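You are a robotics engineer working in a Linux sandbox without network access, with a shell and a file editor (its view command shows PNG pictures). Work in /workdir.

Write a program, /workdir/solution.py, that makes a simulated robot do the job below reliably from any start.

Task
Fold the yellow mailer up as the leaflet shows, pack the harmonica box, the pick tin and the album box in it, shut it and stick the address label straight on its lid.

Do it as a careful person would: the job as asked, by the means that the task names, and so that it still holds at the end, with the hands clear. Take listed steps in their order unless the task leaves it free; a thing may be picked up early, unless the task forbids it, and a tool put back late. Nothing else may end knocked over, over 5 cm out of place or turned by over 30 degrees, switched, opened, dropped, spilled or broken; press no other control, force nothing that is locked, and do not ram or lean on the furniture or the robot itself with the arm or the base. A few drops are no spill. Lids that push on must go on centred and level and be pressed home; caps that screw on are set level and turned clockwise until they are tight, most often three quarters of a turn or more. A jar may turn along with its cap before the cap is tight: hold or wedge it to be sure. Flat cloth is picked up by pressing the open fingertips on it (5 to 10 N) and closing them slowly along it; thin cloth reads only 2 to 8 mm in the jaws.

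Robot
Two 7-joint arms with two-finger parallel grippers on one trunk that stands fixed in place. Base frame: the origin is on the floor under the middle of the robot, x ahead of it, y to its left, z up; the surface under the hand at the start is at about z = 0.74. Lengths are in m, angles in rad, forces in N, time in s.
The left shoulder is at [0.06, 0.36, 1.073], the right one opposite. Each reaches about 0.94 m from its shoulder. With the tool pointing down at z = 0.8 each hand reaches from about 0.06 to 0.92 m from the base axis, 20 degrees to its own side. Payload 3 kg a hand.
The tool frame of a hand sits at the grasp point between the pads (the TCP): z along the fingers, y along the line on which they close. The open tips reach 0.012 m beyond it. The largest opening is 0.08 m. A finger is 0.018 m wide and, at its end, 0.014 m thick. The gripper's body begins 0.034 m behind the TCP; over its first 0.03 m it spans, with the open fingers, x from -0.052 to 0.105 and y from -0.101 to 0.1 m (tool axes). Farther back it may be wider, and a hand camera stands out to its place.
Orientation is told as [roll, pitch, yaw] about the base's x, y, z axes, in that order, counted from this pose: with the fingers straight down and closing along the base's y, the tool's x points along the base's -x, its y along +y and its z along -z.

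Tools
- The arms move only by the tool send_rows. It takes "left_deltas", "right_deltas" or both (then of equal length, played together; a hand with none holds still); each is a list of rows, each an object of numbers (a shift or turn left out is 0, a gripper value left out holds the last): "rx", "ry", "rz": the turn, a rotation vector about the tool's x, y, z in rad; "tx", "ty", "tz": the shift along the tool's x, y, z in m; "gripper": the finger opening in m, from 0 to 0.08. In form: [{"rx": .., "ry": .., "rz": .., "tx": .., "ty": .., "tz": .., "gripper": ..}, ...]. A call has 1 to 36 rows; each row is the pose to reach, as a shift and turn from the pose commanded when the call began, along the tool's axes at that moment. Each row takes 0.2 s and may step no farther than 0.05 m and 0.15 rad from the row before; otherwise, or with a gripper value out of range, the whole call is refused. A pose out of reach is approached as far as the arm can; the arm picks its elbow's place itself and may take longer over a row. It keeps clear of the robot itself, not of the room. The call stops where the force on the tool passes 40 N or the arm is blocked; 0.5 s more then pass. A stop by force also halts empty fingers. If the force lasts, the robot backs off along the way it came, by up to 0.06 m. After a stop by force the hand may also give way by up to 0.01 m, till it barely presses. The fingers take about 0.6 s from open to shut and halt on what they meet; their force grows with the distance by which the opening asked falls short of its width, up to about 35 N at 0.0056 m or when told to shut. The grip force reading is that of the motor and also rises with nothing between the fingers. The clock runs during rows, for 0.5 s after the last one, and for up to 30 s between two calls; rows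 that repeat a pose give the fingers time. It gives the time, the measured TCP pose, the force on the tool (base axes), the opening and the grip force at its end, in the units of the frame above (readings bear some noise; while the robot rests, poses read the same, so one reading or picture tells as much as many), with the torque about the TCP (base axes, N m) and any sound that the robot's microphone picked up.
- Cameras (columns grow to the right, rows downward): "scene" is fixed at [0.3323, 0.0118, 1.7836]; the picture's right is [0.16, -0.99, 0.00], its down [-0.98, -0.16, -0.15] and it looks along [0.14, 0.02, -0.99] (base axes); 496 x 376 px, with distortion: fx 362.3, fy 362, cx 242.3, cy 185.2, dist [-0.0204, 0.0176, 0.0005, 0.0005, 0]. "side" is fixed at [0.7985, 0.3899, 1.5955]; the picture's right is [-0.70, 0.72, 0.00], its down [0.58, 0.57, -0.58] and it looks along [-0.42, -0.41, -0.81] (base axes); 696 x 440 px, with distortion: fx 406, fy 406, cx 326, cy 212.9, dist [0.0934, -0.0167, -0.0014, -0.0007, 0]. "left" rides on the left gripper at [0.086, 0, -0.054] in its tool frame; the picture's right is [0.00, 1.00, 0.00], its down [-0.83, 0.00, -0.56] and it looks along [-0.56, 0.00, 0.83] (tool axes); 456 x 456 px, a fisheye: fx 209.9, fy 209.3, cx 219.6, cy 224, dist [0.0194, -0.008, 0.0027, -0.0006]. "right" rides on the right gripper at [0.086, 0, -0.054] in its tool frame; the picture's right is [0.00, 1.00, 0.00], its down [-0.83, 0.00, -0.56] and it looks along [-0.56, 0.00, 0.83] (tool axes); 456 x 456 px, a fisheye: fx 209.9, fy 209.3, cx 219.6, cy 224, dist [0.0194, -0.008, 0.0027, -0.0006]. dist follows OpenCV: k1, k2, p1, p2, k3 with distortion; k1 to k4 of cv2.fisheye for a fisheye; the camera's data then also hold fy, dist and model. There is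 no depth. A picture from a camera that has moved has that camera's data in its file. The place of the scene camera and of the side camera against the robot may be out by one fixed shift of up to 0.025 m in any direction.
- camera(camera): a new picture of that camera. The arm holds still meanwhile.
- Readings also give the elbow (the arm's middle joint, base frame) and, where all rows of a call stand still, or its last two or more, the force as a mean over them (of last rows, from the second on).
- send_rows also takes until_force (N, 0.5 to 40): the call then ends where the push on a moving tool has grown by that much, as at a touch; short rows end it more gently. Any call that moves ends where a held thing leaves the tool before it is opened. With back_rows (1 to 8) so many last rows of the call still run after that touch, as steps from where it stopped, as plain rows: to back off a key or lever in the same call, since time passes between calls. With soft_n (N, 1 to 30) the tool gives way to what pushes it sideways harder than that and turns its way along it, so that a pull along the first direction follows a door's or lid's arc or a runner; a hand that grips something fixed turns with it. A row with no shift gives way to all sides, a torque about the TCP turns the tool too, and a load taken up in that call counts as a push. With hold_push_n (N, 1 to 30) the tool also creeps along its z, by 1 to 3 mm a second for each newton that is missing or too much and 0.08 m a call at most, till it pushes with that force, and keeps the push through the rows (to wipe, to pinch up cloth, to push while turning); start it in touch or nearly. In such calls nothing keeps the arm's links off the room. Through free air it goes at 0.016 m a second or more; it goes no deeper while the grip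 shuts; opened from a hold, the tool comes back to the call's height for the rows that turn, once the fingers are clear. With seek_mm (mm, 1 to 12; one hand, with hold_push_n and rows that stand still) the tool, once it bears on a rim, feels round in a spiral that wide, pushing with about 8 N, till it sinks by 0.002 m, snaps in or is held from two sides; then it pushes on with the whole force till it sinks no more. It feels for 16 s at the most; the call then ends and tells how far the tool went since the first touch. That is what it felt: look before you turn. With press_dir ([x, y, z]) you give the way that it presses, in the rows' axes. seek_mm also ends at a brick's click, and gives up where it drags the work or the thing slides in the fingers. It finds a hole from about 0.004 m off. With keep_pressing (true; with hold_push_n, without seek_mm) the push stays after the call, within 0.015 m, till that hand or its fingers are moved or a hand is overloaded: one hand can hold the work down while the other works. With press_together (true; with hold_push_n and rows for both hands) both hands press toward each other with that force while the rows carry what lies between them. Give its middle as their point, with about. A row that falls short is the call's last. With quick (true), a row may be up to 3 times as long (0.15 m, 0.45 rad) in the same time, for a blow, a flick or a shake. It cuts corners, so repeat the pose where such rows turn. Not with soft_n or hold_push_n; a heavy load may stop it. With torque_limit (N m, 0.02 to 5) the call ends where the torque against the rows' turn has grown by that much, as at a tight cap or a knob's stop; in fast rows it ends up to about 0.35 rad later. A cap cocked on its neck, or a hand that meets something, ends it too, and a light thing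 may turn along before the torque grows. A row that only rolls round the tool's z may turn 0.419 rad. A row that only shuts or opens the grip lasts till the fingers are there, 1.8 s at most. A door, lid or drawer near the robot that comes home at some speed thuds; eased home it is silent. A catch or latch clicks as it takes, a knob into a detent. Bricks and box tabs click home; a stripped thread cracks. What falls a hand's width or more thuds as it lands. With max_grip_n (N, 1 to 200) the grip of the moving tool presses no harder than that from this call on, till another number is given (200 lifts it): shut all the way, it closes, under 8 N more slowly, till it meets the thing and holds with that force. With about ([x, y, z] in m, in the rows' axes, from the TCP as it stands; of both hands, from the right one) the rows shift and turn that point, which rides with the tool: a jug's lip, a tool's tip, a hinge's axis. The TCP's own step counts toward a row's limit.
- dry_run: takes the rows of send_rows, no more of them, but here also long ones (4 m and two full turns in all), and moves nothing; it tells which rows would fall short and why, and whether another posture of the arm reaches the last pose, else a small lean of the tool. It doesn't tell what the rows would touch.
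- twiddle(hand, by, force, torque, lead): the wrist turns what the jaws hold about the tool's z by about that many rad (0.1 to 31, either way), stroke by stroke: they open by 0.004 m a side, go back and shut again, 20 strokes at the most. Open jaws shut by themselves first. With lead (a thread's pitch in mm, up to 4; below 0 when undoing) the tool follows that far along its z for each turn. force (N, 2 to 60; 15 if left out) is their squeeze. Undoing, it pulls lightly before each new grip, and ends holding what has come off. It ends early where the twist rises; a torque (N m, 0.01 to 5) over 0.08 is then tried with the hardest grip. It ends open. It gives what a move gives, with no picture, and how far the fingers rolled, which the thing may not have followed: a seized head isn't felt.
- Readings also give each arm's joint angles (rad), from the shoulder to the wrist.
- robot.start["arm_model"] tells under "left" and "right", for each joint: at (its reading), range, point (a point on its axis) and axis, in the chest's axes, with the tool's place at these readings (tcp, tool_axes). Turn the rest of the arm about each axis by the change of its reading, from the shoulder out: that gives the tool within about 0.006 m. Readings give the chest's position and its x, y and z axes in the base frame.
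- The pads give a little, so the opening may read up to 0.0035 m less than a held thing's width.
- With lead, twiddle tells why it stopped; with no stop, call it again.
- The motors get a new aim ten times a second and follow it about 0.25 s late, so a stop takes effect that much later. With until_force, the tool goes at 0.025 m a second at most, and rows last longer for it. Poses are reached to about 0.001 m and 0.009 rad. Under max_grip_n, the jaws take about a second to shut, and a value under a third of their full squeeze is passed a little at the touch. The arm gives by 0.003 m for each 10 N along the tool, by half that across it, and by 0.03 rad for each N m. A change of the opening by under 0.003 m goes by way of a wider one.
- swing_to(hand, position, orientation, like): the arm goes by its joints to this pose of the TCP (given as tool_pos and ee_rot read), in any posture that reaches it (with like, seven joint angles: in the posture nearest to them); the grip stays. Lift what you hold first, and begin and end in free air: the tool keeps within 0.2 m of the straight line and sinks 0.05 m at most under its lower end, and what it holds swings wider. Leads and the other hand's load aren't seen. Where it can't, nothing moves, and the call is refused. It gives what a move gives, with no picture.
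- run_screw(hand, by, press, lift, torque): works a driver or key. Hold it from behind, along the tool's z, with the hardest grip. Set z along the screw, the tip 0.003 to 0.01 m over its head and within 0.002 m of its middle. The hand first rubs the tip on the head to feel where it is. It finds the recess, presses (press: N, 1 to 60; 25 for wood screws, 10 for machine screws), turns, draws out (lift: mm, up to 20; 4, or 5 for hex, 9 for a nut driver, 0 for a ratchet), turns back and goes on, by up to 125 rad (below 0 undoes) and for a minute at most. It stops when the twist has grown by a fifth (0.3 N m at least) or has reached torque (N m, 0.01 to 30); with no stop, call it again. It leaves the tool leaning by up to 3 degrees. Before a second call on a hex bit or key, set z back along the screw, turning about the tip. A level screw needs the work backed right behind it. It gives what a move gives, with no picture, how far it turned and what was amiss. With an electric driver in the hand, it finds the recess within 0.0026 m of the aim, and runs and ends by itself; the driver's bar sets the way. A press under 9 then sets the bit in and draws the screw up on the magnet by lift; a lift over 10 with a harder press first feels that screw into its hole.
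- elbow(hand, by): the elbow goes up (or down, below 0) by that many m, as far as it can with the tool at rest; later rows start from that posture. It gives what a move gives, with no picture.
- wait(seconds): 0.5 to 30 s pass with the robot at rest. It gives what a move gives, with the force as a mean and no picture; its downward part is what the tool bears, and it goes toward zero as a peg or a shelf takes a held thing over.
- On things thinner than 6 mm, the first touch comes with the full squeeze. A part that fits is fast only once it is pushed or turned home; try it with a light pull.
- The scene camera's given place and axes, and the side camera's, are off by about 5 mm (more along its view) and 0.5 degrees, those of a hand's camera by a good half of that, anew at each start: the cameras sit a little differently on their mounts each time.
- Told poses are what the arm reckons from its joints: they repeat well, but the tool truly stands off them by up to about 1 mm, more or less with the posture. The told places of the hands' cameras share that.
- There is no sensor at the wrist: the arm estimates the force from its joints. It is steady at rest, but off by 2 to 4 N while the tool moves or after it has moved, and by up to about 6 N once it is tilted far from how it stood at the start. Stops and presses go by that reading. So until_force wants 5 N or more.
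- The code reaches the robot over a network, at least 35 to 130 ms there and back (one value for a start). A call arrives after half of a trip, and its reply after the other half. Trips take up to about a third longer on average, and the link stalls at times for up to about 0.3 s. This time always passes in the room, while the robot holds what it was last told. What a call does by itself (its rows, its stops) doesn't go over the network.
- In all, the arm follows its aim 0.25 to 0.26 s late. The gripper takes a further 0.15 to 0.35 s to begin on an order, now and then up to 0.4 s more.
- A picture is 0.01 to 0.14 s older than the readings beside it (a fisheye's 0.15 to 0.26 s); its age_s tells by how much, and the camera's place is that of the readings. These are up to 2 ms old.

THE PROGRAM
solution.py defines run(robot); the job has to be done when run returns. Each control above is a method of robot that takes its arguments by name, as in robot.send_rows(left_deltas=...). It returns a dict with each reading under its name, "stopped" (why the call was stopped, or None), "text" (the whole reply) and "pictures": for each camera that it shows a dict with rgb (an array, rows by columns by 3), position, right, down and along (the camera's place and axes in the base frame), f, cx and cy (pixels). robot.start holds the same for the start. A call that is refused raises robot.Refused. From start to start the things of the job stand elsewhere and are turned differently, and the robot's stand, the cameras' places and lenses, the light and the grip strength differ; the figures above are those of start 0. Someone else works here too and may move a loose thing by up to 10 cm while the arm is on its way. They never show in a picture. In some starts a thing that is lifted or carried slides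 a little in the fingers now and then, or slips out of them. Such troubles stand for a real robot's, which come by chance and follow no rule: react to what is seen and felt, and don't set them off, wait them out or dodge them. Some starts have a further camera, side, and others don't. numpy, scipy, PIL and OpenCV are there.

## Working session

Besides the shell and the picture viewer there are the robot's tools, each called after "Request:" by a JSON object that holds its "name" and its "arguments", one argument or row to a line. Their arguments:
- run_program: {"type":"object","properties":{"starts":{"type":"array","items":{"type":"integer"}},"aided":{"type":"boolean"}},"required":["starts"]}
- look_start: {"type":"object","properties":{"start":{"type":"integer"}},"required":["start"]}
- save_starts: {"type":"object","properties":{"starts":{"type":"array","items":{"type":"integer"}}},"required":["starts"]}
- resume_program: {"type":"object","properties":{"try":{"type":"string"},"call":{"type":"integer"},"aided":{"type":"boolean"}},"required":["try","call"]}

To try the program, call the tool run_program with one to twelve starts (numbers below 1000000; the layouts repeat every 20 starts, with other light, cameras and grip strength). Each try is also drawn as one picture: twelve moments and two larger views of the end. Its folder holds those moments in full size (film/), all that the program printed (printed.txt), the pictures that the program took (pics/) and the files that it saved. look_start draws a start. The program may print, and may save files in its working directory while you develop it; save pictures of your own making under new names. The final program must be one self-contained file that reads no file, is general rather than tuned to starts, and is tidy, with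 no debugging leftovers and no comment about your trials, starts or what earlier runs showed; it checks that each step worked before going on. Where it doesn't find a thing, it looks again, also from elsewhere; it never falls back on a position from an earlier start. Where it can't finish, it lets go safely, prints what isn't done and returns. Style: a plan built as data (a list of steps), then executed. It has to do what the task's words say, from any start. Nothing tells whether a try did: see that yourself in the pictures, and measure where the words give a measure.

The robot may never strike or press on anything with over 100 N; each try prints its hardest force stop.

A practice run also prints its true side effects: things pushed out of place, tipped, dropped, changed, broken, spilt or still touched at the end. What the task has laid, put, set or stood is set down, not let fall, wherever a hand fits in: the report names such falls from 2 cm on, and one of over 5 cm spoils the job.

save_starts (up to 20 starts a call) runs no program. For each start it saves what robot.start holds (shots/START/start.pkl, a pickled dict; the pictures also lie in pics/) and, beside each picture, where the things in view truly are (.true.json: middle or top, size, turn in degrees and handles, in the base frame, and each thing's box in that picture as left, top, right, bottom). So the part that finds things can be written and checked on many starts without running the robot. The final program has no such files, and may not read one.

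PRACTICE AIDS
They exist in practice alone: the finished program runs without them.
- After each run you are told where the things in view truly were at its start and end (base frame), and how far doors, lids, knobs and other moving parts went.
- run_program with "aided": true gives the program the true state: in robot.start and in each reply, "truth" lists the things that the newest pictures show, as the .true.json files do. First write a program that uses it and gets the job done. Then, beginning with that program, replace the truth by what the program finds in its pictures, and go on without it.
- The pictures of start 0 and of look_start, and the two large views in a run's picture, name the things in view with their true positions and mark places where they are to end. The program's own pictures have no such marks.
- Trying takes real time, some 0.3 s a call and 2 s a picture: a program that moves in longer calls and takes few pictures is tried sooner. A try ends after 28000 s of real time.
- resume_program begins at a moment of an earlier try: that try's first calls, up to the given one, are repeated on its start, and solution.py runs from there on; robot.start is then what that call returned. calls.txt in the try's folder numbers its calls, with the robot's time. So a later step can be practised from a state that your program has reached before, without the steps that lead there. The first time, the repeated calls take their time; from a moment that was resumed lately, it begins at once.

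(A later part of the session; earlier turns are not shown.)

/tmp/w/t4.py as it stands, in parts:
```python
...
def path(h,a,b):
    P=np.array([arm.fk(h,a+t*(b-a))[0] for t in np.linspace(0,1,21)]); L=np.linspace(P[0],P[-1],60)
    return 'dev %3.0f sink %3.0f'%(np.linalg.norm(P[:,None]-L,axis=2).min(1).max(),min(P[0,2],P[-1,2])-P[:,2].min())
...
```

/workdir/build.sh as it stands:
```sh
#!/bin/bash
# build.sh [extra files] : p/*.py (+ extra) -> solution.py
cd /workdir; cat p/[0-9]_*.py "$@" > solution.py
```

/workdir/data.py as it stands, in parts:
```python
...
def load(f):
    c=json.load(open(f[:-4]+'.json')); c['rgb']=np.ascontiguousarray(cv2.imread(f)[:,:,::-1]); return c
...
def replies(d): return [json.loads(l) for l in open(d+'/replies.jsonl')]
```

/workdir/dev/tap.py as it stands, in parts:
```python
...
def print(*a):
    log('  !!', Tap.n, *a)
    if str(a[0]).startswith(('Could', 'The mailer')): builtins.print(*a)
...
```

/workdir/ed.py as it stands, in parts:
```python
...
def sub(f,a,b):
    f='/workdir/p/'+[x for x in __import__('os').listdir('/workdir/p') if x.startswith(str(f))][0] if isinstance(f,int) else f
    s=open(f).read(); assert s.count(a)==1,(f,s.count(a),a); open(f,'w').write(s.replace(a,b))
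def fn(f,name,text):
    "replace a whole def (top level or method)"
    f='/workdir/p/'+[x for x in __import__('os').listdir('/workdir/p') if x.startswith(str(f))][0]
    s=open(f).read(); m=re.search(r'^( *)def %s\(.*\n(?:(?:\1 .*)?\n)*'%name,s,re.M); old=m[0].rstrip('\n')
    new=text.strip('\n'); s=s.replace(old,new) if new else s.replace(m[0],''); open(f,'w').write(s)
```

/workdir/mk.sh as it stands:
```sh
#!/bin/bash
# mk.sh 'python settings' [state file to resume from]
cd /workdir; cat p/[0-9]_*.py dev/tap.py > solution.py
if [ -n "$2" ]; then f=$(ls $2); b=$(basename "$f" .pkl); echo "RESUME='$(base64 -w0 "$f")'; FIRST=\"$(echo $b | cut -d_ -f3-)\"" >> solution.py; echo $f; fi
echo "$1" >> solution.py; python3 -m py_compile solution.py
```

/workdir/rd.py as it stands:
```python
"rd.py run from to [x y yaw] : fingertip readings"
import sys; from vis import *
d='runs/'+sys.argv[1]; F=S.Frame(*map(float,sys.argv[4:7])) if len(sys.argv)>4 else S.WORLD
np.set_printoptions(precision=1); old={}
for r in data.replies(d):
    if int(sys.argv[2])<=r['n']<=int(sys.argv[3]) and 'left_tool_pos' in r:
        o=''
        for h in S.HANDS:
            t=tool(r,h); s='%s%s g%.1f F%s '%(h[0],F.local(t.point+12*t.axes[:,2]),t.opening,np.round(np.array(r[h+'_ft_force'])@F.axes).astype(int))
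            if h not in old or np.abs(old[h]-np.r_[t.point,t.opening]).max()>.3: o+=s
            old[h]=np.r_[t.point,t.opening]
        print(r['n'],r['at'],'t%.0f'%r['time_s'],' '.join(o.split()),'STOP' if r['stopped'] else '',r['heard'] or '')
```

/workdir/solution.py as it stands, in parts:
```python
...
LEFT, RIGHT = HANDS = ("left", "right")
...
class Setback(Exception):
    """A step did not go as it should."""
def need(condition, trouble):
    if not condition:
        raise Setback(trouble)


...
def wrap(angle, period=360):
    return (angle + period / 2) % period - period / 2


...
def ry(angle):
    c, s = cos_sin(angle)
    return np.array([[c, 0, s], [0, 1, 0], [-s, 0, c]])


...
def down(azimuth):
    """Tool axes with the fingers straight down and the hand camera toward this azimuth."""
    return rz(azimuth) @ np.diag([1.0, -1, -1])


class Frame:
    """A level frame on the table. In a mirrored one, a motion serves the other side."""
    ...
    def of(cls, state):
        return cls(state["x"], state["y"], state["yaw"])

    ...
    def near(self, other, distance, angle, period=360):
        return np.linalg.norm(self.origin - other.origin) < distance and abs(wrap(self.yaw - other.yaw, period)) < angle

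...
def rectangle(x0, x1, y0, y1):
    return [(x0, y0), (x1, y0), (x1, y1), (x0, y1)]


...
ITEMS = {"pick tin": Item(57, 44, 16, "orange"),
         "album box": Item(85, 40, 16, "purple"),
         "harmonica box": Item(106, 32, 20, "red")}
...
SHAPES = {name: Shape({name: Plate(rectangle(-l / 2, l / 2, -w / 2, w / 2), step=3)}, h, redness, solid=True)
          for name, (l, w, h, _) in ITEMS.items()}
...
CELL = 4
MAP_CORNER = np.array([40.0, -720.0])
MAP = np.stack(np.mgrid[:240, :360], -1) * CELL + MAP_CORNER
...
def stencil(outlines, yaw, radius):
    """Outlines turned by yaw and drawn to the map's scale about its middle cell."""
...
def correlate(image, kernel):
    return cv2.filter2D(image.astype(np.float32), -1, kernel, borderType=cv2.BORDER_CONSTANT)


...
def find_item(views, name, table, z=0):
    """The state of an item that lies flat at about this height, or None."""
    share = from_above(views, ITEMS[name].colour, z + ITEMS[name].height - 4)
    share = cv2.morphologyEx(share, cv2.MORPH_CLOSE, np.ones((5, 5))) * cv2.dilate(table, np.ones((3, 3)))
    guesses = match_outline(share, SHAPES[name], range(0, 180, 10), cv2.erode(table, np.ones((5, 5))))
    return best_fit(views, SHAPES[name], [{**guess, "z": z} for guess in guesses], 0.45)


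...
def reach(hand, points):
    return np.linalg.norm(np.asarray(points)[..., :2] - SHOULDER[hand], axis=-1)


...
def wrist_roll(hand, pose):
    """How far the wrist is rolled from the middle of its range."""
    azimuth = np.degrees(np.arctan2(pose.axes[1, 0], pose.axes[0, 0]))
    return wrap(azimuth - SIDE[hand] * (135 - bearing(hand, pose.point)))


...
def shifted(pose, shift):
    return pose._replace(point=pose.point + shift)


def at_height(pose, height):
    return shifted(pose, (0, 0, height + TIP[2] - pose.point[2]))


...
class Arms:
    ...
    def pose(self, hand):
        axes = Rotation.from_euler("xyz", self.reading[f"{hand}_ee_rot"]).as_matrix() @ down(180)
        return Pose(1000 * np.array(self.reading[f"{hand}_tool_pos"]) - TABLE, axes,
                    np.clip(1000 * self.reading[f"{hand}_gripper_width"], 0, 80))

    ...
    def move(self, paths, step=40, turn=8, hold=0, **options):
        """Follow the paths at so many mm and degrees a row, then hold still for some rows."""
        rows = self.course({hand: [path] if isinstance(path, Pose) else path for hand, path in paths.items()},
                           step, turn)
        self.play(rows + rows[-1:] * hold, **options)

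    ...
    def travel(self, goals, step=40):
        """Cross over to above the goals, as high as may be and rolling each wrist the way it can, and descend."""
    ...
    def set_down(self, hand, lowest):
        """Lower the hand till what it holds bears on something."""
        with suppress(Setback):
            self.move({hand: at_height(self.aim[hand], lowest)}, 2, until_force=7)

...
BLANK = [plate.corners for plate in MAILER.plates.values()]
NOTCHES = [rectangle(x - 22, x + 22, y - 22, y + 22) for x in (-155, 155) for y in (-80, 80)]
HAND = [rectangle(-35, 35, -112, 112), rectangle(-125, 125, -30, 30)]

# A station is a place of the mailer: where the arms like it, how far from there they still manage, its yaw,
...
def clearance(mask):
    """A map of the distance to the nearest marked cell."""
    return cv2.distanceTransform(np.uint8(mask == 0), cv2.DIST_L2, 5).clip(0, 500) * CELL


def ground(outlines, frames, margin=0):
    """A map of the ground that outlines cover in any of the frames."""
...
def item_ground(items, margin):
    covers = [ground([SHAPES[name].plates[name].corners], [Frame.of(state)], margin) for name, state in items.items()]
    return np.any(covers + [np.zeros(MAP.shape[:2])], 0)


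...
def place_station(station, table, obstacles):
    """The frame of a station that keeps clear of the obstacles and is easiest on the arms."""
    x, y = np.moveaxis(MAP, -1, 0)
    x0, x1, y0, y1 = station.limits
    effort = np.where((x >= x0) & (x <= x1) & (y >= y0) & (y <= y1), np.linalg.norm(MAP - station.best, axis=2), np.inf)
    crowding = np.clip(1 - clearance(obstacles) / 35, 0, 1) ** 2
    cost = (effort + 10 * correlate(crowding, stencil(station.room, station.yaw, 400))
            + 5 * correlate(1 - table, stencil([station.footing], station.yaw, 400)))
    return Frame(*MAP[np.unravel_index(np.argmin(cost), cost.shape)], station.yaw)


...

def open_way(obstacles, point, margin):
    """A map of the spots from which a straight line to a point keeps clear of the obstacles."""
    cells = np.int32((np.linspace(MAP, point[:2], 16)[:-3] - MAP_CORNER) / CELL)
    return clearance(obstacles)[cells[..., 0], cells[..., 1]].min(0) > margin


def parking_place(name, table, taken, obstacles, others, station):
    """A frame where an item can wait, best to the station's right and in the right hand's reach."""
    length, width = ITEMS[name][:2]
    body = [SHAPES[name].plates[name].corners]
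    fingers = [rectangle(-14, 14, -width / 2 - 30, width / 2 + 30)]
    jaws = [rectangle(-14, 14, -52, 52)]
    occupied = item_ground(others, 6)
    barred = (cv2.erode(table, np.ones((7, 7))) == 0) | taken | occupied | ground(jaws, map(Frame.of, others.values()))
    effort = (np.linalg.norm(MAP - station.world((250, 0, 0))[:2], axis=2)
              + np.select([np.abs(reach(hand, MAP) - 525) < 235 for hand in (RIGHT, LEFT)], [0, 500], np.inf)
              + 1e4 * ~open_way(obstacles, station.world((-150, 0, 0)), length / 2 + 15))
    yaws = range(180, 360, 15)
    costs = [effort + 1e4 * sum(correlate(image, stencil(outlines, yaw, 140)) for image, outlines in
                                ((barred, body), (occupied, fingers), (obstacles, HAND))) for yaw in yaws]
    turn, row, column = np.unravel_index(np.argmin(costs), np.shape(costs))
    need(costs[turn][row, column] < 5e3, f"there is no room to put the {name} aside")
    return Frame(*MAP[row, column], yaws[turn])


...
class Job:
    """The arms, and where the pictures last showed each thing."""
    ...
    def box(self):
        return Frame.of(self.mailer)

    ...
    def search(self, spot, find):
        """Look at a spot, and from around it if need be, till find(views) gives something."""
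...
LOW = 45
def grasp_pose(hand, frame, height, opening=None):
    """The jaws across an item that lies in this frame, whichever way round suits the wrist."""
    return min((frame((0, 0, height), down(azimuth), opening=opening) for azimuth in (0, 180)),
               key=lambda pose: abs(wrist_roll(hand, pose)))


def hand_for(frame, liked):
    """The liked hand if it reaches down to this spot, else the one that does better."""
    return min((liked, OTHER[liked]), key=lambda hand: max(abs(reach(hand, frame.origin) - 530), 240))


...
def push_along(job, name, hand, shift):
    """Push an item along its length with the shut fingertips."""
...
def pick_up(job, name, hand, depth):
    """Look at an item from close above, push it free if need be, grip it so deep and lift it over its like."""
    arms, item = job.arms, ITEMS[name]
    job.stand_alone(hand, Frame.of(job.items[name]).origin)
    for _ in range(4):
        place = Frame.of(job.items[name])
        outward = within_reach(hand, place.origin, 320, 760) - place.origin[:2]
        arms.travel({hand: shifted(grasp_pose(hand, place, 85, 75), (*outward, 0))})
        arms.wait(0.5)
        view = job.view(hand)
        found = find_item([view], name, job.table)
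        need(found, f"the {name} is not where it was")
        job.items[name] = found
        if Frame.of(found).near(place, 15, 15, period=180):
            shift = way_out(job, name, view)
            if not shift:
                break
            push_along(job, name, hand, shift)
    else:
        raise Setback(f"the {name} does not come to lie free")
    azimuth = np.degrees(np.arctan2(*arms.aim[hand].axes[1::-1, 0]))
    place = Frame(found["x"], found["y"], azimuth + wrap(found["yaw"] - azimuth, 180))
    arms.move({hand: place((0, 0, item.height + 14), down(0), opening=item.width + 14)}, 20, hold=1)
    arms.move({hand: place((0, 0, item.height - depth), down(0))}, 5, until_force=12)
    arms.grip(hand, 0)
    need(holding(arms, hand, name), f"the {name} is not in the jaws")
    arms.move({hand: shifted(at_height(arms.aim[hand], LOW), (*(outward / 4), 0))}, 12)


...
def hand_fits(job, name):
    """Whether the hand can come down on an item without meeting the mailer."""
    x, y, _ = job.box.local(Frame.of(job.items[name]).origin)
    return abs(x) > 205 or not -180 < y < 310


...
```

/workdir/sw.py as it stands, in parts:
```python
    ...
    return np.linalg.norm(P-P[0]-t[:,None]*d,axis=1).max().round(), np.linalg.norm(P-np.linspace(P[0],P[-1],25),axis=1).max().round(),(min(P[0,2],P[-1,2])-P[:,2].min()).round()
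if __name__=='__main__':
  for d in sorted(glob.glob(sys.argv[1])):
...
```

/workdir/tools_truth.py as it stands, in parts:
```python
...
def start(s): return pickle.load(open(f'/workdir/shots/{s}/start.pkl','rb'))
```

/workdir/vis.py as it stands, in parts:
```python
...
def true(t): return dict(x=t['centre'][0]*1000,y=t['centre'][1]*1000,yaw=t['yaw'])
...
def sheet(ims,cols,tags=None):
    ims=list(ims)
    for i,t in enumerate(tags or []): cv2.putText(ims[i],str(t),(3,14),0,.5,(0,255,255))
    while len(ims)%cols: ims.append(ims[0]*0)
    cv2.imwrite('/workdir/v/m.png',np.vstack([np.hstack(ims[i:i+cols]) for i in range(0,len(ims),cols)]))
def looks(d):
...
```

```bash
cd /workdir && cat > it.py <<'E'
import json,sys
last={}
for l in open(f'runs/{sys.argv[1]}/replies.jsonl'):
    r=json.loads(l)
    for o in r.get('truth') or []:
        if not o['name'].startswith('yellow mailer'):
            k=(tuple(round(1000*v) for v in o['centre']), round(o.get('yaw',0)))
            p=last.get(o['name'])
            if not p or max(abs(a-b) for a,b in zip(p[0],k[0]))>2 or abs(p[1]-k[1])>3: print(r.get('n'),r['at'],o['name'],k, o.get('size') if not p else ''); last[o['name']]=k
E
python3 it.py 047_start700; python3 rd.py 047_start700 75 88
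```

```text
1 __init__:575 harmonica box ((305, -247, 750), 3) [0.106, 0.032, 0.02]
1 __init__:575 pick tin ((629, -180, 748), 91) [0.058, 0.044, 0.016]
1 __init__:575 album box ((439, -325, 748), 93) [0.085, 0.04, 0.016]
1 __init__:575 address label ((527, 345, 815), -90) [0.062, 0.088, 0.0]
1 __init__:575 label feeder ((566, 345, 777), -90) [0.12, 0.118, 0.075]
15 stand_aside:839 folded blue t-shirt ((400, 510, 771), -89) [0.189, 0.229, 0.021]
15 stand_aside:839 folded blue t-shirt ((410, 514, 750), -91) 
16 stand_aside:839 folded blue t-shirt ((400, 510, 771), -89) 
16 stand_aside:839 folded blue t-shirt ((410, 514, 750), -91) 
22 stand_aside:839 folded blue t-shirt ((400, 510, 771), -89) 
22 stand_aside:839 folded blue t-shirt ((410, 514, 750), -91) 
23 stand_aside:839 folded blue t-shirt ((400, 510, 771), -89) 
23 stand_aside:839 folded blue t-shirt ((410, 514, 750), -91) 
24 watch:851 folded blue t-shirt ((400, 510, 771), -89) 
24 watch:851 folded blue t-shirt ((410, 514, 750), -91) 
25 watch:851 folded blue t-shirt ((400, 510, 771), -89) 
40 pick_up:1404 harmonica box ((305, -247, 791), 3) 
41 clear_the_way:1435 harmonica box ((485, 79, 791), 138) 
42 clear_the_way:1437 harmonica box ((485, 79, 765), 138) 
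43 set_down:679 harmonica box ((485, 79, 754), 138) 
46 stand_aside:839 folded blue t-shirt ((410, 514, 750), -91) 
47 stand_aside:839 folded blue t-shirt ((400, 510, 771), -89) 
47 stand_aside:839 folded blue t-shirt ((410, 514, 750), -91) 
48 stand_alone:844 folded blue t-shirt ((400, 510, 771), -89) 
48 stand_alone:844 folded blue t-shirt ((410, 514, 750), -91) 
56 pick_up:1404 harmonica box ((485, 78, 791), 138) 
57 clear_the_way:1435 harmonica box ((671, -340, 791), 0) 
57 clear_the_way:1435 folded blue t-shirt ((400, 510, 771), -89) 
57 clear_the_way:1435 leaflet ((874, 20, 873), -90) [0.42, 0.193, 0.265]
57 clear_the_way:1435 folded blue t-shirt ((410, 514, 750), -91) 
58 clear_the_way:1437 harmonica box ((671, -340, 761), 0) 
58 clear_the_way:1437 folded blue t-shirt ((400, 510, 771), -89) 
58 clear_the_way:1437 folded blue t-shirt ((410, 514, 750), -91) 
59 set_down:679 harmonica box ((671, -340, 751), 0) 
59 set_down:679 folded blue t-shirt ((400, 510, 771), -89) 
59 set_down:679 folded blue t-shirt ((410, 514, 750), -91) 
60 clear_the_way:1439 folded blue t-shirt ((400, 510, 771), -89) 
60 clear_the_way:1439 folded blue t-shirt ((410, 514, 750), -91) 
61 rise:661 folded blue t-shirt ((400, 510, 771), -89) 
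61 rise:661 folded blue t-shirt ((410, 514, 750), -91) 
62 stand_alone:844 folded blue t-shirt ((400, 510, 771), -89) 
62 stand_alone:844 folded blue t-shirt ((410, 514, 750), -91) 
63 pick_up:1385 folded blue t-shirt ((400, 510, 771), -89) 
69 pick_up:1404 album box ((438, -325, 789), 93) 
70 clear_the_way:1435 album box ((293, 276, 788), 45) 
71 clear_the_way:1437 album box ((293, 276, 759), 45) 
72 set_down:679 album box ((293, 277, 749), 45) 
82 pick_up:1404 pick tin ((627, -180, 789), 91) 
83 clear_the_way:1435 pick tin ((388, 300, 789), 60) 
84 clear_the_way:1437 pick tin ((388, 300, 759), 60) 
85 set_down:679 pick tin ((388, 301, 749), 60) 
94 slide_blank:959 pick tin ((457, 364, 748), 60) 
349 stand_alone:844 folded blue t-shirt ((410, 514, 750), -91) 
350 pick_up:1385 folded blue t-shirt ((400, 510, 771), -89) 
350 pick_up:1385 folded blue t-shirt ((410, 514, 750), -91) 
351 pick_up:1386 folded blue t-shirt ((400, 510, 771), -89) 
351 pick_up:1386 folded blue t-shirt ((410, 514, 750), -91) 
352 view:835 folded blue t-shirt ((400, 510, 771), -89) 
352 view:835 folded blue t-shirt ((410, 514, 750), -91) 
353 pick_up:1400 folded blue t-shirt ((400, 510, 771), -89) 
353 pick_up:1400 folded blue t-shirt ((410, 514, 750), -91) 
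354 let_go:1674 folded blue t-shirt ((400, 510, 771), -89) 
354 let_go:1674 folded blue t-shirt ((410, 514, 750), -91) 
355 let_go:1675 folded blue t-shirt ((400, 510, 771), -89) 
355 let_go:1675 folded blue t-shirt ((410, 514, 750), -91) 
356 rise:661 folded blue t-shirt ((400, 510, 771), -89) 
356 rise:661 folded blue t-shirt ((410, 514, 750), -91) 
365 stand_alone:844 folded blue t-shirt ((400, 510, 771), -89) 
365 stand_alone:844 folded blue t-shirt ((410, 514, 750), -91) 
366 pick_up:1385 folded blue t-shirt ((400, 510, 771), -89) 
366 pick_up:1385 folded blue t-shirt ((410, 514, 750), -91) 
367 pick_up:1386 folded blue t-shirt ((400, 510, 771), -89) 
367 pick_up:1386 folded blue t-shirt ((410, 514, 750), -91) 
368 view:835 folded blue t-shirt ((400, 510, 771), -89) 
368 view:835 folded blue t-shirt ((410, 514, 750), -91) 
369 pick_up:1400 folded blue t-shirt ((400, 510, 771), -89) 
369 pick_up:1400 folded blue t-shirt ((410, 514, 750), -91) 
370 let_go:1674 folded blue t-shirt ((400, 510, 771), -89) 
370 let_go:1674 folded blue t-shirt ((410, 514, 750), -91) 
371 let_go:1675 folded blue t-shirt ((400, 510, 771), -89) 
371 let_go:1675 folded blue t-shirt ((410, 514, 750), -91) 
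372 rise:661 folded blue t-shirt ((400, 510, 771), -89) 
372 rise:661 folded blue t-shirt ((410, 514, 750), -91) 
381 stand_alone:844 folded blue t-shirt ((400, 510, 771), -89) 
381 stand_alone:844 folded blue t-shirt ((410, 514, 750), -91) 
382 pick_up:1385 folded blue t-shirt ((400, 510, 771), -89) 
382 pick_up:1385 folded blue t-shirt ((410, 514, 750), -91) 
383 pick_up:1386 folded blue t-shirt ((400, 510, 771), -89) 
383 pick_up:1386 folded blue t-shirt ((410, 514, 750), -91) 
384 view:835 folded blue t-shirt ((400, 510, 771), -89) 
384 view:835 folded blue t-shirt ((410, 514, 750), -91) 
385 pick_up:1400 folded blue t-shirt ((400, 510, 771), -89) 
385 pick_up:1400 folded blue t-shirt ((410, 514, 750), -91) 
386 let_go:1674 folded blue t-shirt ((400, 510, 771), -89) 
386 let_go:1674 folded blue t-shirt ((410, 514, 750), -91) 
387 let_go:1675 folded blue t-shirt ((400, 510, 771), -89) 
387 let_go:1675 folded blue t-shirt ((410, 514, 750), -91) 
388 rise:661 folded blue t-shirt ((400, 510, 771), -89) 
388 rise:661 folded blue t-shirt ((410, 514, 750), -91) 
397 stand_alone:844 folded blue t-shirt ((400, 510, 771), -89) 
397 stand_alone:844 folded blue t-shirt ((410, 514, 750), -91) 
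398 pick_up:1385 folded blue t-shirt ((400, 510, 771), -89) 
398 pick_up:1385 folded blue t-shirt ((410, 514, 750), -91) 
399 pick_up:1386 folded blue t-shirt ((400, 510, 771), -89) 
399 pick_up:1386 folded blue t-shirt ((410, 514, 750), -91) 
400 view:835 folded blue t-shirt ((400, 510, 771), -89) 
400 view:835 folded blue t-shirt ((410, 514, 750), -91) 
401 pick_up:1400 folded blue t-shirt ((400, 510, 771), -89) 
401 pick_up:1400 folded blue t-shirt ((410, 514, 750), -91) 
402 let_go:1675 folded blue t-shirt ((400, 510, 771), -89) 
402 let_go:1675 folded blue t-shirt ((410, 514, 750), -91) 
403 rise:661 folded blue t-shirt ((400, 510, 771), -89) 
403 rise:661 folded blue t-shirt ((410, 514, 750), -91) 
412 stand_alone:844 folded blue t-shirt ((400, 510, 771), -89) 
412 stand_alone:844 folded blue t-shirt ((410, 514, 750), -91) 
413 pick_up:1385 folded blue t-shirt ((400, 510, 771), -89) 
413 pick_up:1385 folded blue t-shirt ((410, 514, 750), -91) 
414 pick_up:1386 folded blue t-shirt ((400, 510, 771), -89) 
414 pick_up:1386 folded blue t-shirt ((410, 514, 750), -91) 
415 view:835 folded blue t-shirt ((400, 510, 771), -89) 
415 view:835 folded blue t-shirt ((410, 514, 750), -91) 
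416 pick_up:1400 folded blue t-shirt ((400, 510, 771), -89) 
416 pick_up:1400 folded blue t-shirt ((410, 514, 750), -91) 
417 let_go:1674 folded blue t-shirt ((400, 510, 771), -89) 
417 let_go:1674 folded blue t-shirt ((410, 514, 750), -91) 
418 let_go:1675 folded blue t-shirt ((400, 510, 771), -89) 
418 let_go:1675 folded blue t-shirt ((410, 514, 750), -91) 
419 rise:661 folded blue t-shirt ((400, 510, 771), -89) 
419 rise:661 folded blue t-shirt ((410, 514, 750), -91) 
428 stand_alone:844 folded blue t-shirt ((400, 510, 771), -89) 
428 stand_alone:844 folded blue t-shirt ((410, 514, 750), -91) 
429 pick_up:1385 folded blue t-shirt ((400, 510, 771), -89) 
429 pick_up:1385 folded blue t-shirt ((410, 514, 750), -91) 
430 pick_up:1386 folded blue t-shirt ((400, 510, 771), -89) 
430 pick_up:1386 folded blue t-shirt ((410, 514, 750), -91) 
431 view:835 folded blue t-shirt ((400, 510, 771), -89) 
431 view:835 folded blue t-shirt ((410, 514, 750), -91) 
432 pick_up:1400 address label ((521, 343, 832), -93) 
432 pick_up:1400 folded blue t-shirt ((400, 510, 771), -89) 
432 pick_up:1400 folded blue t-shirt ((410, 514, 750), -91) 
433 let_go:1674 address label ((525, 342, 827), -90) 
433 let_go:1674 folded blue t-shirt ((400, 510, 771), -89) 
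433 let_go:1674 folded blue t-shirt ((410, 514, 750), -91) 
434 let_go:1675 address label ((536, 341, 815), -93) 
434 let_go:1675 folded blue t-shirt ((400, 510, 771), -89) 
434 let_go:1675 folded blue t-shirt ((410, 514, 750), -91) 
435 rise:661 folded blue t-shirt ((400, 510, 771), -89) 
435 rise:661 folded blue t-shirt ((410, 514, 750), -91) 
444 stand_alone:844 folded blue t-shirt ((400, 510, 771), -89) 
444 stand_alone:844 folded blue t-shirt ((410, 514, 750), -91) 
445 pick_up:1385 folded blue t-shirt ((400, 510, 771), -89) 
445 pick_up:1385 folded blue t-shirt ((410, 514, 750), -91) 
446 pick_up:1386 folded blue t-shirt ((400, 510, 771), -89) 
446 pick_up:1386 folded blue t-shirt ((410, 514, 750), -91) 
447 view:835 folded blue t-shirt ((400, 510, 771), -89) 
447 view:835 folded blue t-shirt ((410, 514, 750), -91) 
448 pick_up:1400 folded blue t-shirt ((400, 510, 771), -89) 
448 pick_up:1400 folded blue t-shirt ((410, 514, 750), -91) 
449 let_go:1675 folded blue t-shirt ((400, 510, 771), -89) 
449 let_go:1675 folded blue t-shirt ((410, 514, 750), -91) 
450 rise:661 folded blue t-shirt ((400, 510, 771), -89) 
450 rise:661 folded blue t-shirt ((410, 514, 750), -91) 
459 stand_alone:844 folded blue t-shirt ((400, 510, 771), -89) 
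459 stand_alone:844 folded blue t-shirt ((410, 514, 750), -91) 
460 pick_up:1385 folded blue t-shirt ((400, 510, 771), -89) 
460 pick_up:1385 folded blue t-shirt ((410, 514, 750), -91) 
461 pick_up:1386 folded blue t-shirt ((400, 510, 771), -89) 
461 pick_up:1386 folded blue t-shirt ((410, 514, 750), -91) 
462 view:835 folded blue t-shirt ((400, 510, 771), -89) 
462 view:835 folded blue t-shirt ((410, 514, 750), -91) 
463 pick_up:1400 folded blue t-shirt ((400, 510, 771), -89) 
463 pick_up:1400 folded blue t-shirt ((410, 514, 750), -91) 
464 let_go:1674 folded blue t-shirt ((400, 510, 771), -89) 
464 let_go:1674 folded blue t-shirt ((410, 514, 750), -91) 
465 let_go:1675 folded blue t-shirt ((400, 510, 771), -89) 
465 let_go:1675 folded blue t-shirt ((410, 514, 750), -91) 
466 rise:661 folded blue t-shirt ((400, 510, 771), -89) 
466 rise:661 folded blue t-shirt ((410, 514, 750), -91) 
75 stand_alone:844 t149 l[159.9 630.1 319.8] g45.5 F[ 1 1 -1] r[ 536.9 -211.4 320.6] g54.4 F[-1 0 0]  
76 pick_up:1385 t153 r[ 629.9 -182.4 85.1] g75.4 F[0 0 0]  
77 pick_up:1386 t154   
79 pick_up:1400 t156 r[ 627.9 -180.7 30.1] g58.4 F[-1 0 1]  
80 pick_up:1401 t158 r[ 627.7 -180.7 3.8] g58.4 F[-1 0 0]  
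81 pick_up:1402 t160 r[ 627.6 -180.8 4. ] g43.3 F[-1 0 0]  
82 pick_up:1404 t161 r[ 627.2 -180.5 44.6] g43.3 F[ 0 -1 -2]  
83 clear_the_way:1435 t166 r[387.2 299.6 45. ] g43.3 F[-1 0 0]  
84 clear_the_way:1437 t167 r[387.6 300.1 14.7] g43.3 F[-2 0 0]  
85 set_down:679 t169 r[387.6 300. 5.4] g43.3 F[-2 -1 -1]  
86 clear_the_way:1439 t170 r[387.6 300. 5.3] g58.3 F[-2 0 0]  
87 rise:661 t173 r[388.3 299.7 320.1] g58.3 F[0 0 0]  
88 watch:851 t176 r[ 415.2 -123.6 319.3] g58.3 F[0 0 0]  
```

```bash
cd /workdir && sed -i "s/if not o\['name'\].startswith('yellow mailer'):/if not o['name'].startswith(('yellow mailer','folded')):/" it.py && python3 - <<'E'
import json,glob,collections
S=collections.defaultdict(set)
for f in glob.glob('shots/*/pics/*scene*.true.json'):
    d=json.load(open(f))
    d=d if isinstance(d,list) else d.get('things') or list(d.values())[0]
    for o in d:
        if not o['name'].startswith('yellow mailer'): S[(o['name'],tuple(o.get('size') or ()))].add(int(f.split('/')[1])%20)
T=collections.defaultdict(list)
for (n,s),v in S.items(): T[n].append((s,len(v)))
for n,v in T.items(): print(n,v[:2],sum(c for _,c in v))
E
sed -n 1,75p p/6_fold.py; grep -n "def stencil" -A14 p/2_see.py; grep -n "^MAP\|^CELL" p/*.py
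```

```text
harmonica box [((0.106, 0.032, 0.02), 20)] 20
pick tin [((0.058, 0.044, 0.016), 20)] 20
album box [((0.085, 0.04, 0.016), 20)] 20
address label [((0.062, 0.088, 0.0), 20)] 20
label feeder [((0.12, 0.118, 0.075), 15)] 15
leaflet [((0.42, 0.193, 0.265), 2)] 2

# ---------------------------------------------------------------- folding
# A crease springs back by about a third, so each is folded well beyond square and held there.

SET_TIME = 5
FRONT_HINGE, BACK_HINGE = np.array([0, -56.5, 1.5]), np.array([0, 56.5, 1.5])
SIDE_FINGER = (0, 47, 12)
TABS = 2


def slide_blank(job, goal):
    """Slide and turn the flat blank with a shut fingertip in each of two opposite notches."""
    arms, route, levels = job.arms, blank_route(job.box, goal), dict.fromkeys(HANDS, 0)

    def stretch(notch):
        """As much of the route as keeps the left hand's notch on the left and within its reach."""
        return list(takewhile(lambda at: (at.axes @ notch)[1] > 56 and reach(LEFT, at.world(notch)) < 775, route))

    def merit(notch, azimuths):
        bodies = ground(HAND, [Frame(*job.box.world(SIDE[hand] * notch)[:2], azimuths[hand]) for hand in HANDS], 12)
        return min(len(stretch(notch)), 7), -(bodies & job.obstacles).sum(), len(stretch(notch))

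    def finger(frame, hand, gap=1.0, height=1.4, lean=0):
        axes = down(azimuths[hand] - frame.yaw)
        spot = (137, 58) + np.abs(axes[:2, :2]) @ (8.5, 13.5) + gap
        return frame((*(SIDE[hand] * np.sign(notch[:2]) * spot), levels[hand] + height), axes @ rx(lean) @ ry(lean))

    notch, azimuths = max(((np.array([x, y, 0]), {LEFT: azimuth, RIGHT: 180}) for azimuth in (180, 220, 140)
                           for x in (148, -148) for y in (71, -71)), key=lambda choice: merit(*choice))
    frames = stretch(notch)
    need(frames, "the blank is out of reach")
    # The fingertips feel for the table with a corner, which meets it more gently than their flat end.
    arms.travel({hand: finger(frames[0], hand, 9, 8, 2.5) for hand in HANDS})
    arms.move({hand: finger(frames[0], hand, 9, -0.7, 2.5) for hand in HANDS}, 0.5)
    levels.update({hand: arms.lag(hand)[2] - 1.5 for hand in HANDS})
    need(max(levels.values()) < 2, "a fingertip stands on the blank")
    arms.move({hand: [finger(frames[0], hand, 9), finger(frames[0], hand)] for hand in HANDS}, 3)
    job.carried_to = frames[-1]
    arms.move({hand: [finger(frame, hand) for frame in frames] for hand in HANDS}, 9)
    arms.move({hand: [finger(frames[-1], hand, 7), finger(frames[-1], hand, 7, 20)] for hand in HANDS}, 8)


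def raise_front_wall(job):
    """Hold the base down, pick the wall's edge up by friction, get a finger under it and fold it over."""
    arms, box = job.arms, job.box

    def holder(height, y=48):
        return box((0, y, height), rx(-22) @ down(90), (8, 0, 12), 70)

    def picker(y, z, roll=0):
        return box((-25, y, z), rz(-5) @ ry(roll) @ down(-90), (-8.5, 25, 12), 40)

    def lifter(y, z, depth=0, tilt=0, roll=9):
        return box((25, y, z), rz(3) @ rx(tilt) @ ry(roll) @ down(-90), (-8.5, -25, 12 - depth))

    def under(angle, depth, tilt, roll, push):
        c, s = cos_sin(angle)
        return lifter(edge + 71 * (1 - c) + push, 1.5 + 71 * s, depth, tilt, roll)

    arms.travel({RIGHT: holder(30), LEFT: picker(-134, 27)})
    arms.move({RIGHT: holder(8), LEFT: picker(-134, 5)}, 8)
    arms.move({RIGHT: holder(-1.8), LEFT: picker(-134, -1.5)}, 1)
    level = arms.lag(LEFT)[2] - 1.2
    arms.move({LEFT: [picker(-134, level), picker(-128, level), picker(-124, level)],
               RIGHT: [holder(-2), holder(-3), holder(-3, 46)]}, 1.2)
    edge = -124 + (arms.lag(LEFT) @ box.axes)[1]
    arms.move({LEFT: [picker(edge + 3, level), picker(edge + 4, level + 9.5, 9)]}, 2)
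    arms.move({LEFT: lifter(edge + 4, level + 1.6)}, 2, 2.9)
    arms.move({LEFT: [under(10, 9, 8, 9, 3), under(16, 11, 18, 9, 2), under(25, 14, 25, 9, 0)]}, 3)
    arms.move({LEFT: [under(40, 18, 25, 5, -1), under(60, 20, 25, 0, -1)]
               + [on_front(box, angle) for angle in (80, 100, 115, 131)],
               RIGHT: [holder(-3, 46), holder(-2.5, 49)]}, 6)
    arms.wait(SET_TIME)
    arms.move({LEFT: [on_front(box, angle) for angle in (110, 85, 60)] + [box((0, -150, 150), down(-90))]}, 15)

95:def stencil(outlines, yaw, radius):
96-    """Outlines turned by yaw and drawn to the map's scale about its middle cell."""
97-    cells = int(radius / CELL)
98-    image = np.zeros((2 * cells + 1,) * 2, np.uint8)
99-    for outline in outlines:
100-        corners = np.array(outline, float)[:, :2] @ rz(yaw)[:2, :2].T / CELL + cells
101-        cv2.fillPoly(image, [np.round(corners[:, ::-1] * 16).astype(np.int32)], 1, shift=4)
102-    return image.astype(np.float32)
103-
104-
105-def correlate(image, kernel):
106-    return cv2.filter2D(image.astype(np.float32), -1, kernel, borderType=cv2.BORDER_CONSTANT)
107-
108-
109-def match_outline(share, shape, yaws, allowed=1, count=3):
p/2_see.py:4:CELL = 4
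p/2_see.py:5:MAP_CORNER = np.array([40.0, -720.0])
p/2_see.py:6:MAP = np.stack(np.mgrid[:240, :360], -1) * CELL + MAP_CORNER
```

```bash
cd /workdir && ./build.sh && cat > dev/obs.py <<'E'
import sys,glob,pickle,zlib,re
sys.path.insert(0,'/workdir')
from solution import *
def states():
    by={}
    for f in sorted(glob.glob('/workdir/runs/0[3-9]*_start*/state_3?_raise_the_front_wall.pkl')):
        by[int(re.search(r'start(\d+)',f)[1])%20]=f
    return {k:pickle.loads(zlib.decompress(open(f,'rb').read())) for k,f in sorted(by.items())}
if __name__=='__main__':
    ims=[]
    for k,d in states().items():
        im=np.zeros(MAP.shape[:2]+(3,),np.uint8); im[d['table']>0]=70; im[ground(BLANK,[Frame.of(d['mailer'])])]=(0,150,170); im[d['obstacles']]=(255,255,255); im[item_ground(d['items'],0)]=(0,0,255)
        ov={n[:3]:int((ground(HAND,[Frame.of(s)])&d['obstacles']).sum()) for n,s in d['items'].items()}
        print(k,ov)
        im=np.ascontiguousarray(im[::-1,::-1][:200,10:330]); cv2.putText(im,str(k),(5,190),0,0.6,(0,255,0),2); ims.append(im)
    while len(ims)%4: ims.append(ims[0]*0)
    cv2.imwrite('/workdir/v/m.png',np.vstack([np.hstack(ims[i:i+4]) for i in range(0,len(ims),4)]))
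E
python3 dev/obs.py
```

```text
0 {'pic': 0, 'alb': 0, 'har': 0}
1 {'pic': 0, 'alb': 0, 'har': 0}
2 {'pic': 0, 'alb': 0, 'har': 0}
3 {'pic': 0, 'alb': 0, 'har': 0}
4 {'pic': 0, 'alb': 0, 'har': 0}
5 {'pic': 0, 'alb': 0, 'har': 0}
6 {'pic': 0, 'alb': 0, 'har': 0}
7 {'pic': 0, 'alb': 0, 'har': 0}
8 {'pic': 0, 'alb': 22, 'har': 0}
9 {'pic': 0, 'alb': 0, 'har': 0}
10 {'pic': 0, 'alb': 0, 'har': 0}
11 {'pic': 0, 'alb': 0, 'har': 0}
12 {'pic': 0, 'alb': 0, 'har': 0}
13 {'pic': 0, 'alb': 0, 'har': 0}
14 {'pic': 113, 'alb': 0, 'har': 0}
15 {'pic': 0, 'alb': 0, 'har': 0}
16 {'pic': 0, 'alb': 0, 'har': 0}
17 {'pic': 0, 'alb': 0, 'har': 0}
18 {'pic': 0, 'alb': 0, 'har': 0}
19 {'pic': 0, 'alb': 0, 'har': 0}
```

View /workdir/v/m.png

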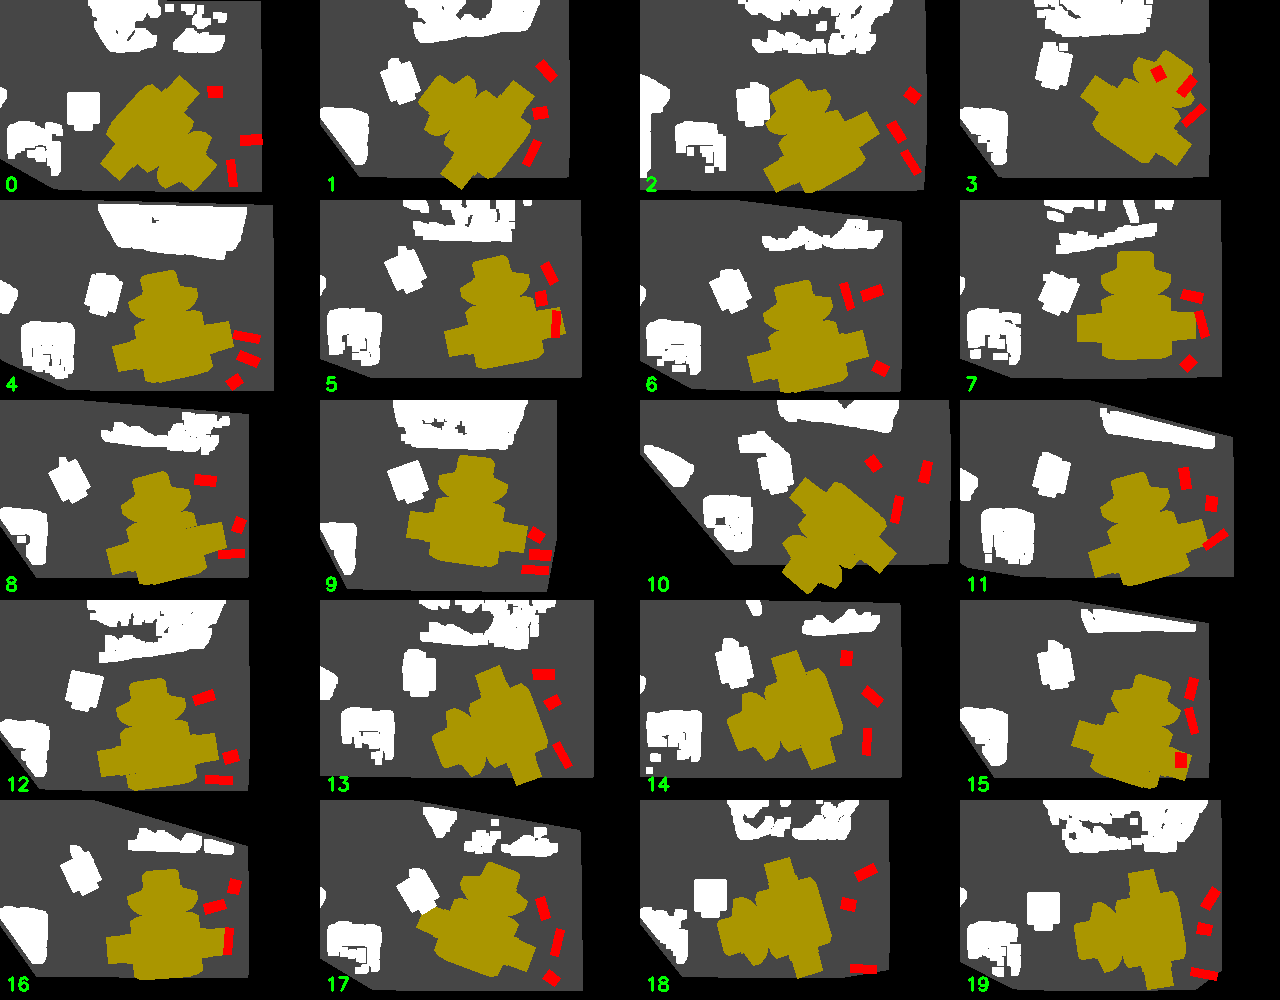

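```bash
cd /workdir && rm -rf bak_047 && cp -r p bak_047 && cat ed.py && grep -c push_along runs/04[47]_start*/calls.txt runs/047*/replies.jsonl | grep -v ":0"; grep -n "hold_push_n" p/*.py; ls -d runs/04* | tr '\n' ' '; grep -l push_along runs/0[34]*/replies.jsonl
```

```text
import re
def sub(f,a,b):
    f='/workdir/p/'+[x for x in __import__('os').listdir('/workdir/p') if x.startswith(str(f))][0] if isinstance(f,int) else f
    s=open(f).read(); assert s.count(a)==1,(f,s.count(a),a); open(f,'w').write(s.replace(a,b))
def fn(f,name,text):
    "replace a whole def (top level or method)"
    f='/workdir/p/'+[x for x in __import__('os').listdir('/workdir/p') if x.startswith(str(f))][0]
    s=open(f).read(); m=re.search(r'^( *)def %s\(.*\n(?:(?:\1 .*)?\n)*'%name,s,re.M); old=m[0].rstrip('\n')
    new=text.strip('\n'); s=s.replace(old,new) if new else s.replace(m[0],''); open(f,'w').write(s)
runs/040_start500 runs/040_start501 runs/040_start502 runs/040_start503 runs/040_start504 runs/040_start505 runs/040_start508 runs/040_start509 runs/040_start510 runs/040_start514 runs/040_start517 runs/040_start519 runs/041_start509 runs/042_start0 runs/043_start0 runs/044_start604 runs/044_start606 runs/044_start607 runs/044_start609 runs/044_start610 runs/044_start611 runs/044_start612 runs/044_start613 runs/044_start615 runs/044_start616 runs/044_start618 runs/044_start619 runs/045_start400 runs/045_start406 runs/045_start414 runs/045_start501 runs/045_start508 runs/045_start510 runs/046_start400 runs/046_start407 runs/046_start501 runs/046_start510 runs/047_start700 runs/047_start701 runs/047_start702 runs/047_start703 runs/047_start705 runs/047_start707 runs/047_start708 runs/047_start709 runs/047_start712 runs/047_start714 runs/047_start716 runs/047_start717 runs/041_start509/replies.jsonl
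```

```bash
cd /workdir && PYTHONPATH=/workdir python3 - <<'E'
from ed import *
sub(4,'''HAND = [rectangle(-35, 35, -112, 112), rectangle(-125, 125, -30, 30)]
''','''GRIPPER = [rectangle(-33, 33, -102, 102), rectangle(-53, 106, -28, 28)]
HAND = [rectangle(-35, 35, -112, 112), rectangle(-125, 125, -30, 30)]  # either way round, and with room to spare
''')
fn(4,'open_way','''
def on_the_way(image, point):
    """For each spot, the values of a map along the straight line to a point."""
    cells = np.int32(np.round((np.linspace(MAP, point[:2], 16) - MAP_CORNER) / CELL))
    return image[cells[..., 0], cells[..., 1]]


def open_way(obstacles, point, margin):
    return on_the_way(clearance(obstacles), point)[:-3].min(0) > margin


def overlap(yaw, *pairs):
    """For each spot, how much of each map its outlines would cover there."""
    return sum(correlate(image, stencil(outlines, yaw, 140)) for image, outlines in pairs)


def cheapest(cost, yaw):
    return Frame(*MAP[np.unravel_index(np.argmin(cost), cost.shape)], yaw)
''')
sub(4,'''    return Frame(*MAP[np.unravel_index(np.argmin(cost), cost.shape)], station.yaw)
''','''    return cheapest(cost, station.yaw)
''')
sub(4,'''    yaws = range(180, 360, 15)
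    costs = [effort + 1e4 * sum(correlate(image, stencil(outlines, yaw, 140)) for image, outlines in
                                ((barred, body), (occupied, fingers), (obstacles, HAND))) for yaw in yaws]
    turn, row, column = np.unravel_index(np.argmin(costs), np.shape(costs))
    need(costs[turn][row, column] < 5e3, f"there is no room to put the {name} aside")
    return Frame(*MAP[row, column], yaws[turn])
''','''    costs = {yaw: effort + 1e4 * overlap(yaw, (barred, body), (occupied, fingers), (obstacles, HAND))
             for yaw in range(180, 360, 15)}
    yaw = min(costs, key=lambda turn: costs[turn].min())
    need(costs[yaw].min() < 5e3, f"there is no room to put the {name} aside")
    return cheapest(costs[yaw], yaw)
''')
fn(7,'way_out','''
def tall_things(job):
    return job.obstacles | ground([rectangle(-88, 88, -58, 180)] * len(job.latched), [job.box])


def way_out(job, name, hand, place, view):
    """The nearest frame where there is room to grip an item and carry it off, unless there is where it lies."""
    length, width = ITEMS[name][:2]
    fingers, body = [rectangle(-7, 7, -width / 2 - 18, width / 2 + 18)], [SHAPES[name].plates[name].corners]
    tall = tall_things(job)
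    others = item_ground({other: find_item([view], other, job.table) or job.items[other]
                          for other in ITEMS.keys() - job.stowed - {name}}, 0)

    def cramped(margin):
        return ((overlap(place.yaw, (clearance(others) <= margin, fingers), (clearance(tall) <= margin, GRIPPER)) > 0.5)
                | ~open_way(job.obstacles, job.box.origin, length / 2 + margin))

    distance = np.linalg.norm(MAP - place.origin[:2], axis=2)
    if not cramped(0).flat[np.argmin(distance)]:
        return None
    snags = on_the_way(overlap(place.yaw, (others | tall | (job.table == 0), body)), place.origin).mean(0)
    unfit = cramped(12) | (np.abs(reach(hand, MAP) - 530) > 260)
    return cheapest(distance * (1 + snags / 3) + 1e4 * unfit, place.yaw)
''')
fn(7,'push_along','''
def drag(job, name, hand, goal):
    """Drag an item with the shut fingertips on its top and the hand leaning away from what stands near."""
    arms, place, top, tall = job.arms, Frame.of(job.items[name]), ITEMS[name].height, tall_things(job)

    def finger(azimuth, height):
        return Frame(place.x, place.y, azimuth)((0, 0, height), ry(14) @ down(0), (8, 0, 12), 0)

    def trouble(azimuth):
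        outline = ground(GRIPPER, [Frame(place.x, place.y, azimuth)], 15)
        return 3 * (outline & tall).sum() + (wrist_roll(hand, finger(azimuth, 0)) / 30) ** 4

    best = min(range(0, 360, 15), key=trouble)
    arms.travel({hand: finger(best, top + 10)}, 20)
    arms.set_down(hand, top - 3)
    job.items[name].update(x=goal.x, y=goal.y)
    there = shifted(arms.pose(hand), goal.origin - place.origin - (0, 0, 2.5))
    arms.move({hand: [there, at_height(there, LOW)]}, 6)
''')
sub(7,'''        if Frame.of(found).near(place, 15, 15, period=180):
            shift = way_out(job, name, view)
            if not shift:
                break
            push_along(job, name, hand, shift)
    else:
        raise Setback(f"the {name} does not come to lie free")
    azimuth = np.degrees(np.arctan2(*arms.aim[hand].axes[1::-1, 0]))
    place = Frame(found["x"], found["y"], azimuth + wrap(found["yaw"] - azimuth, 180))
''','''        if Frame.of(found).near(place, 15, 15, period=180):
            azimuth = np.degrees(np.arctan2(*arms.aim[hand].axes[1::-1, 0]))
            place = Frame(found["x"], found["y"], azimuth + wrap(found["yaw"] - azimuth, 180))
            goal = way_out(job, name, hand, place, view)
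            if not goal:
                break
            drag(job, name, hand, goal)
    else:
        raise Setback(f"the {name} does not come to lie free")
''')
sub(7,"push it free if need be","drag it free if need be")
E
./build.sh; cat > dev/wo.py <<'E'
import sys; sys.path.insert(0,'/workdir/dev')
from obs import *
import solution, types, time
solution.find_item=lambda *a,**k: None
def mk(d):
    j=Job.__new__(Job); j.__dict__.update(d); return j
def test(tag,d):
    j=mk(d)
    for n,s in d['items'].items():
        if n in d['stowed']: continue
        f=Frame.of(s); h=hand_for(f,RIGHT); g=grasp_pose(h,f,0); az=np.degrees(np.arctan2(*g.axes[1::-1,0]))
        t=time.time(); o=way_out(j,n,h,Frame(f.x,f.y,az),None)
        if o: print(tag,n,h,f.origin.round(),'->',o.origin-f.origin.round(),'%.2fs'%(time.time()-t), 'fits' if not d['latched'] or hand_fits(j,n) else 'mailer first')
if __name__=='__main__':
  for f in sorted(glob.glob('/workdir/runs/0[34]*_start*/state_3?_raise_the_front_wall.pkl')+glob.glob('/workdir/runs/04*_start*/state_*_pack_*.pkl')):
    d=pickle.loads(zlib.decompress(open(f,'rb').read())); d.setdefault('stowed',set()); test(f[14:50],d)
E
python3 dev/wo.py
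```

```text
033_start208/state_30_raise_the_fron album box right [ 677. -143.    0.] -> [-17.  -1.   0.] 0.17s fits
040_start508/state_30_raise_the_fron album box right [ 677. -144.    0.] -> [-17.   0.   0.] 0.14s fits
047_start700/state_346_pack_the_pick pick tin left [456. 366.   0.] -> [-88. -50.   0.] 0.16s fits
047_start708/state_30_raise_the_fron album box right [ 676. -144.    0.] -> [-16.   0.   0.] 0.14s fits
047_start708/state_439_pack_the_albu harmonica box right [ 688. -288.    0.] -> [20.  0.  0.] 0.14s mailer first
047_start708/state_461_pack_the_harm harmonica box right [ 688. -288.    0.] -> [20.  0.  0.] 0.13s mailer first
```

```bash
cd /workdir && ./mk.sh 'USE_TRUTH=False;STOP_AFTER="pack the pick"' runs/047_start700/state_346_pack_the_pick_tin.pkl
```

```text
runs/047_start700/state_346_pack_the_pick_tin.pkl
```

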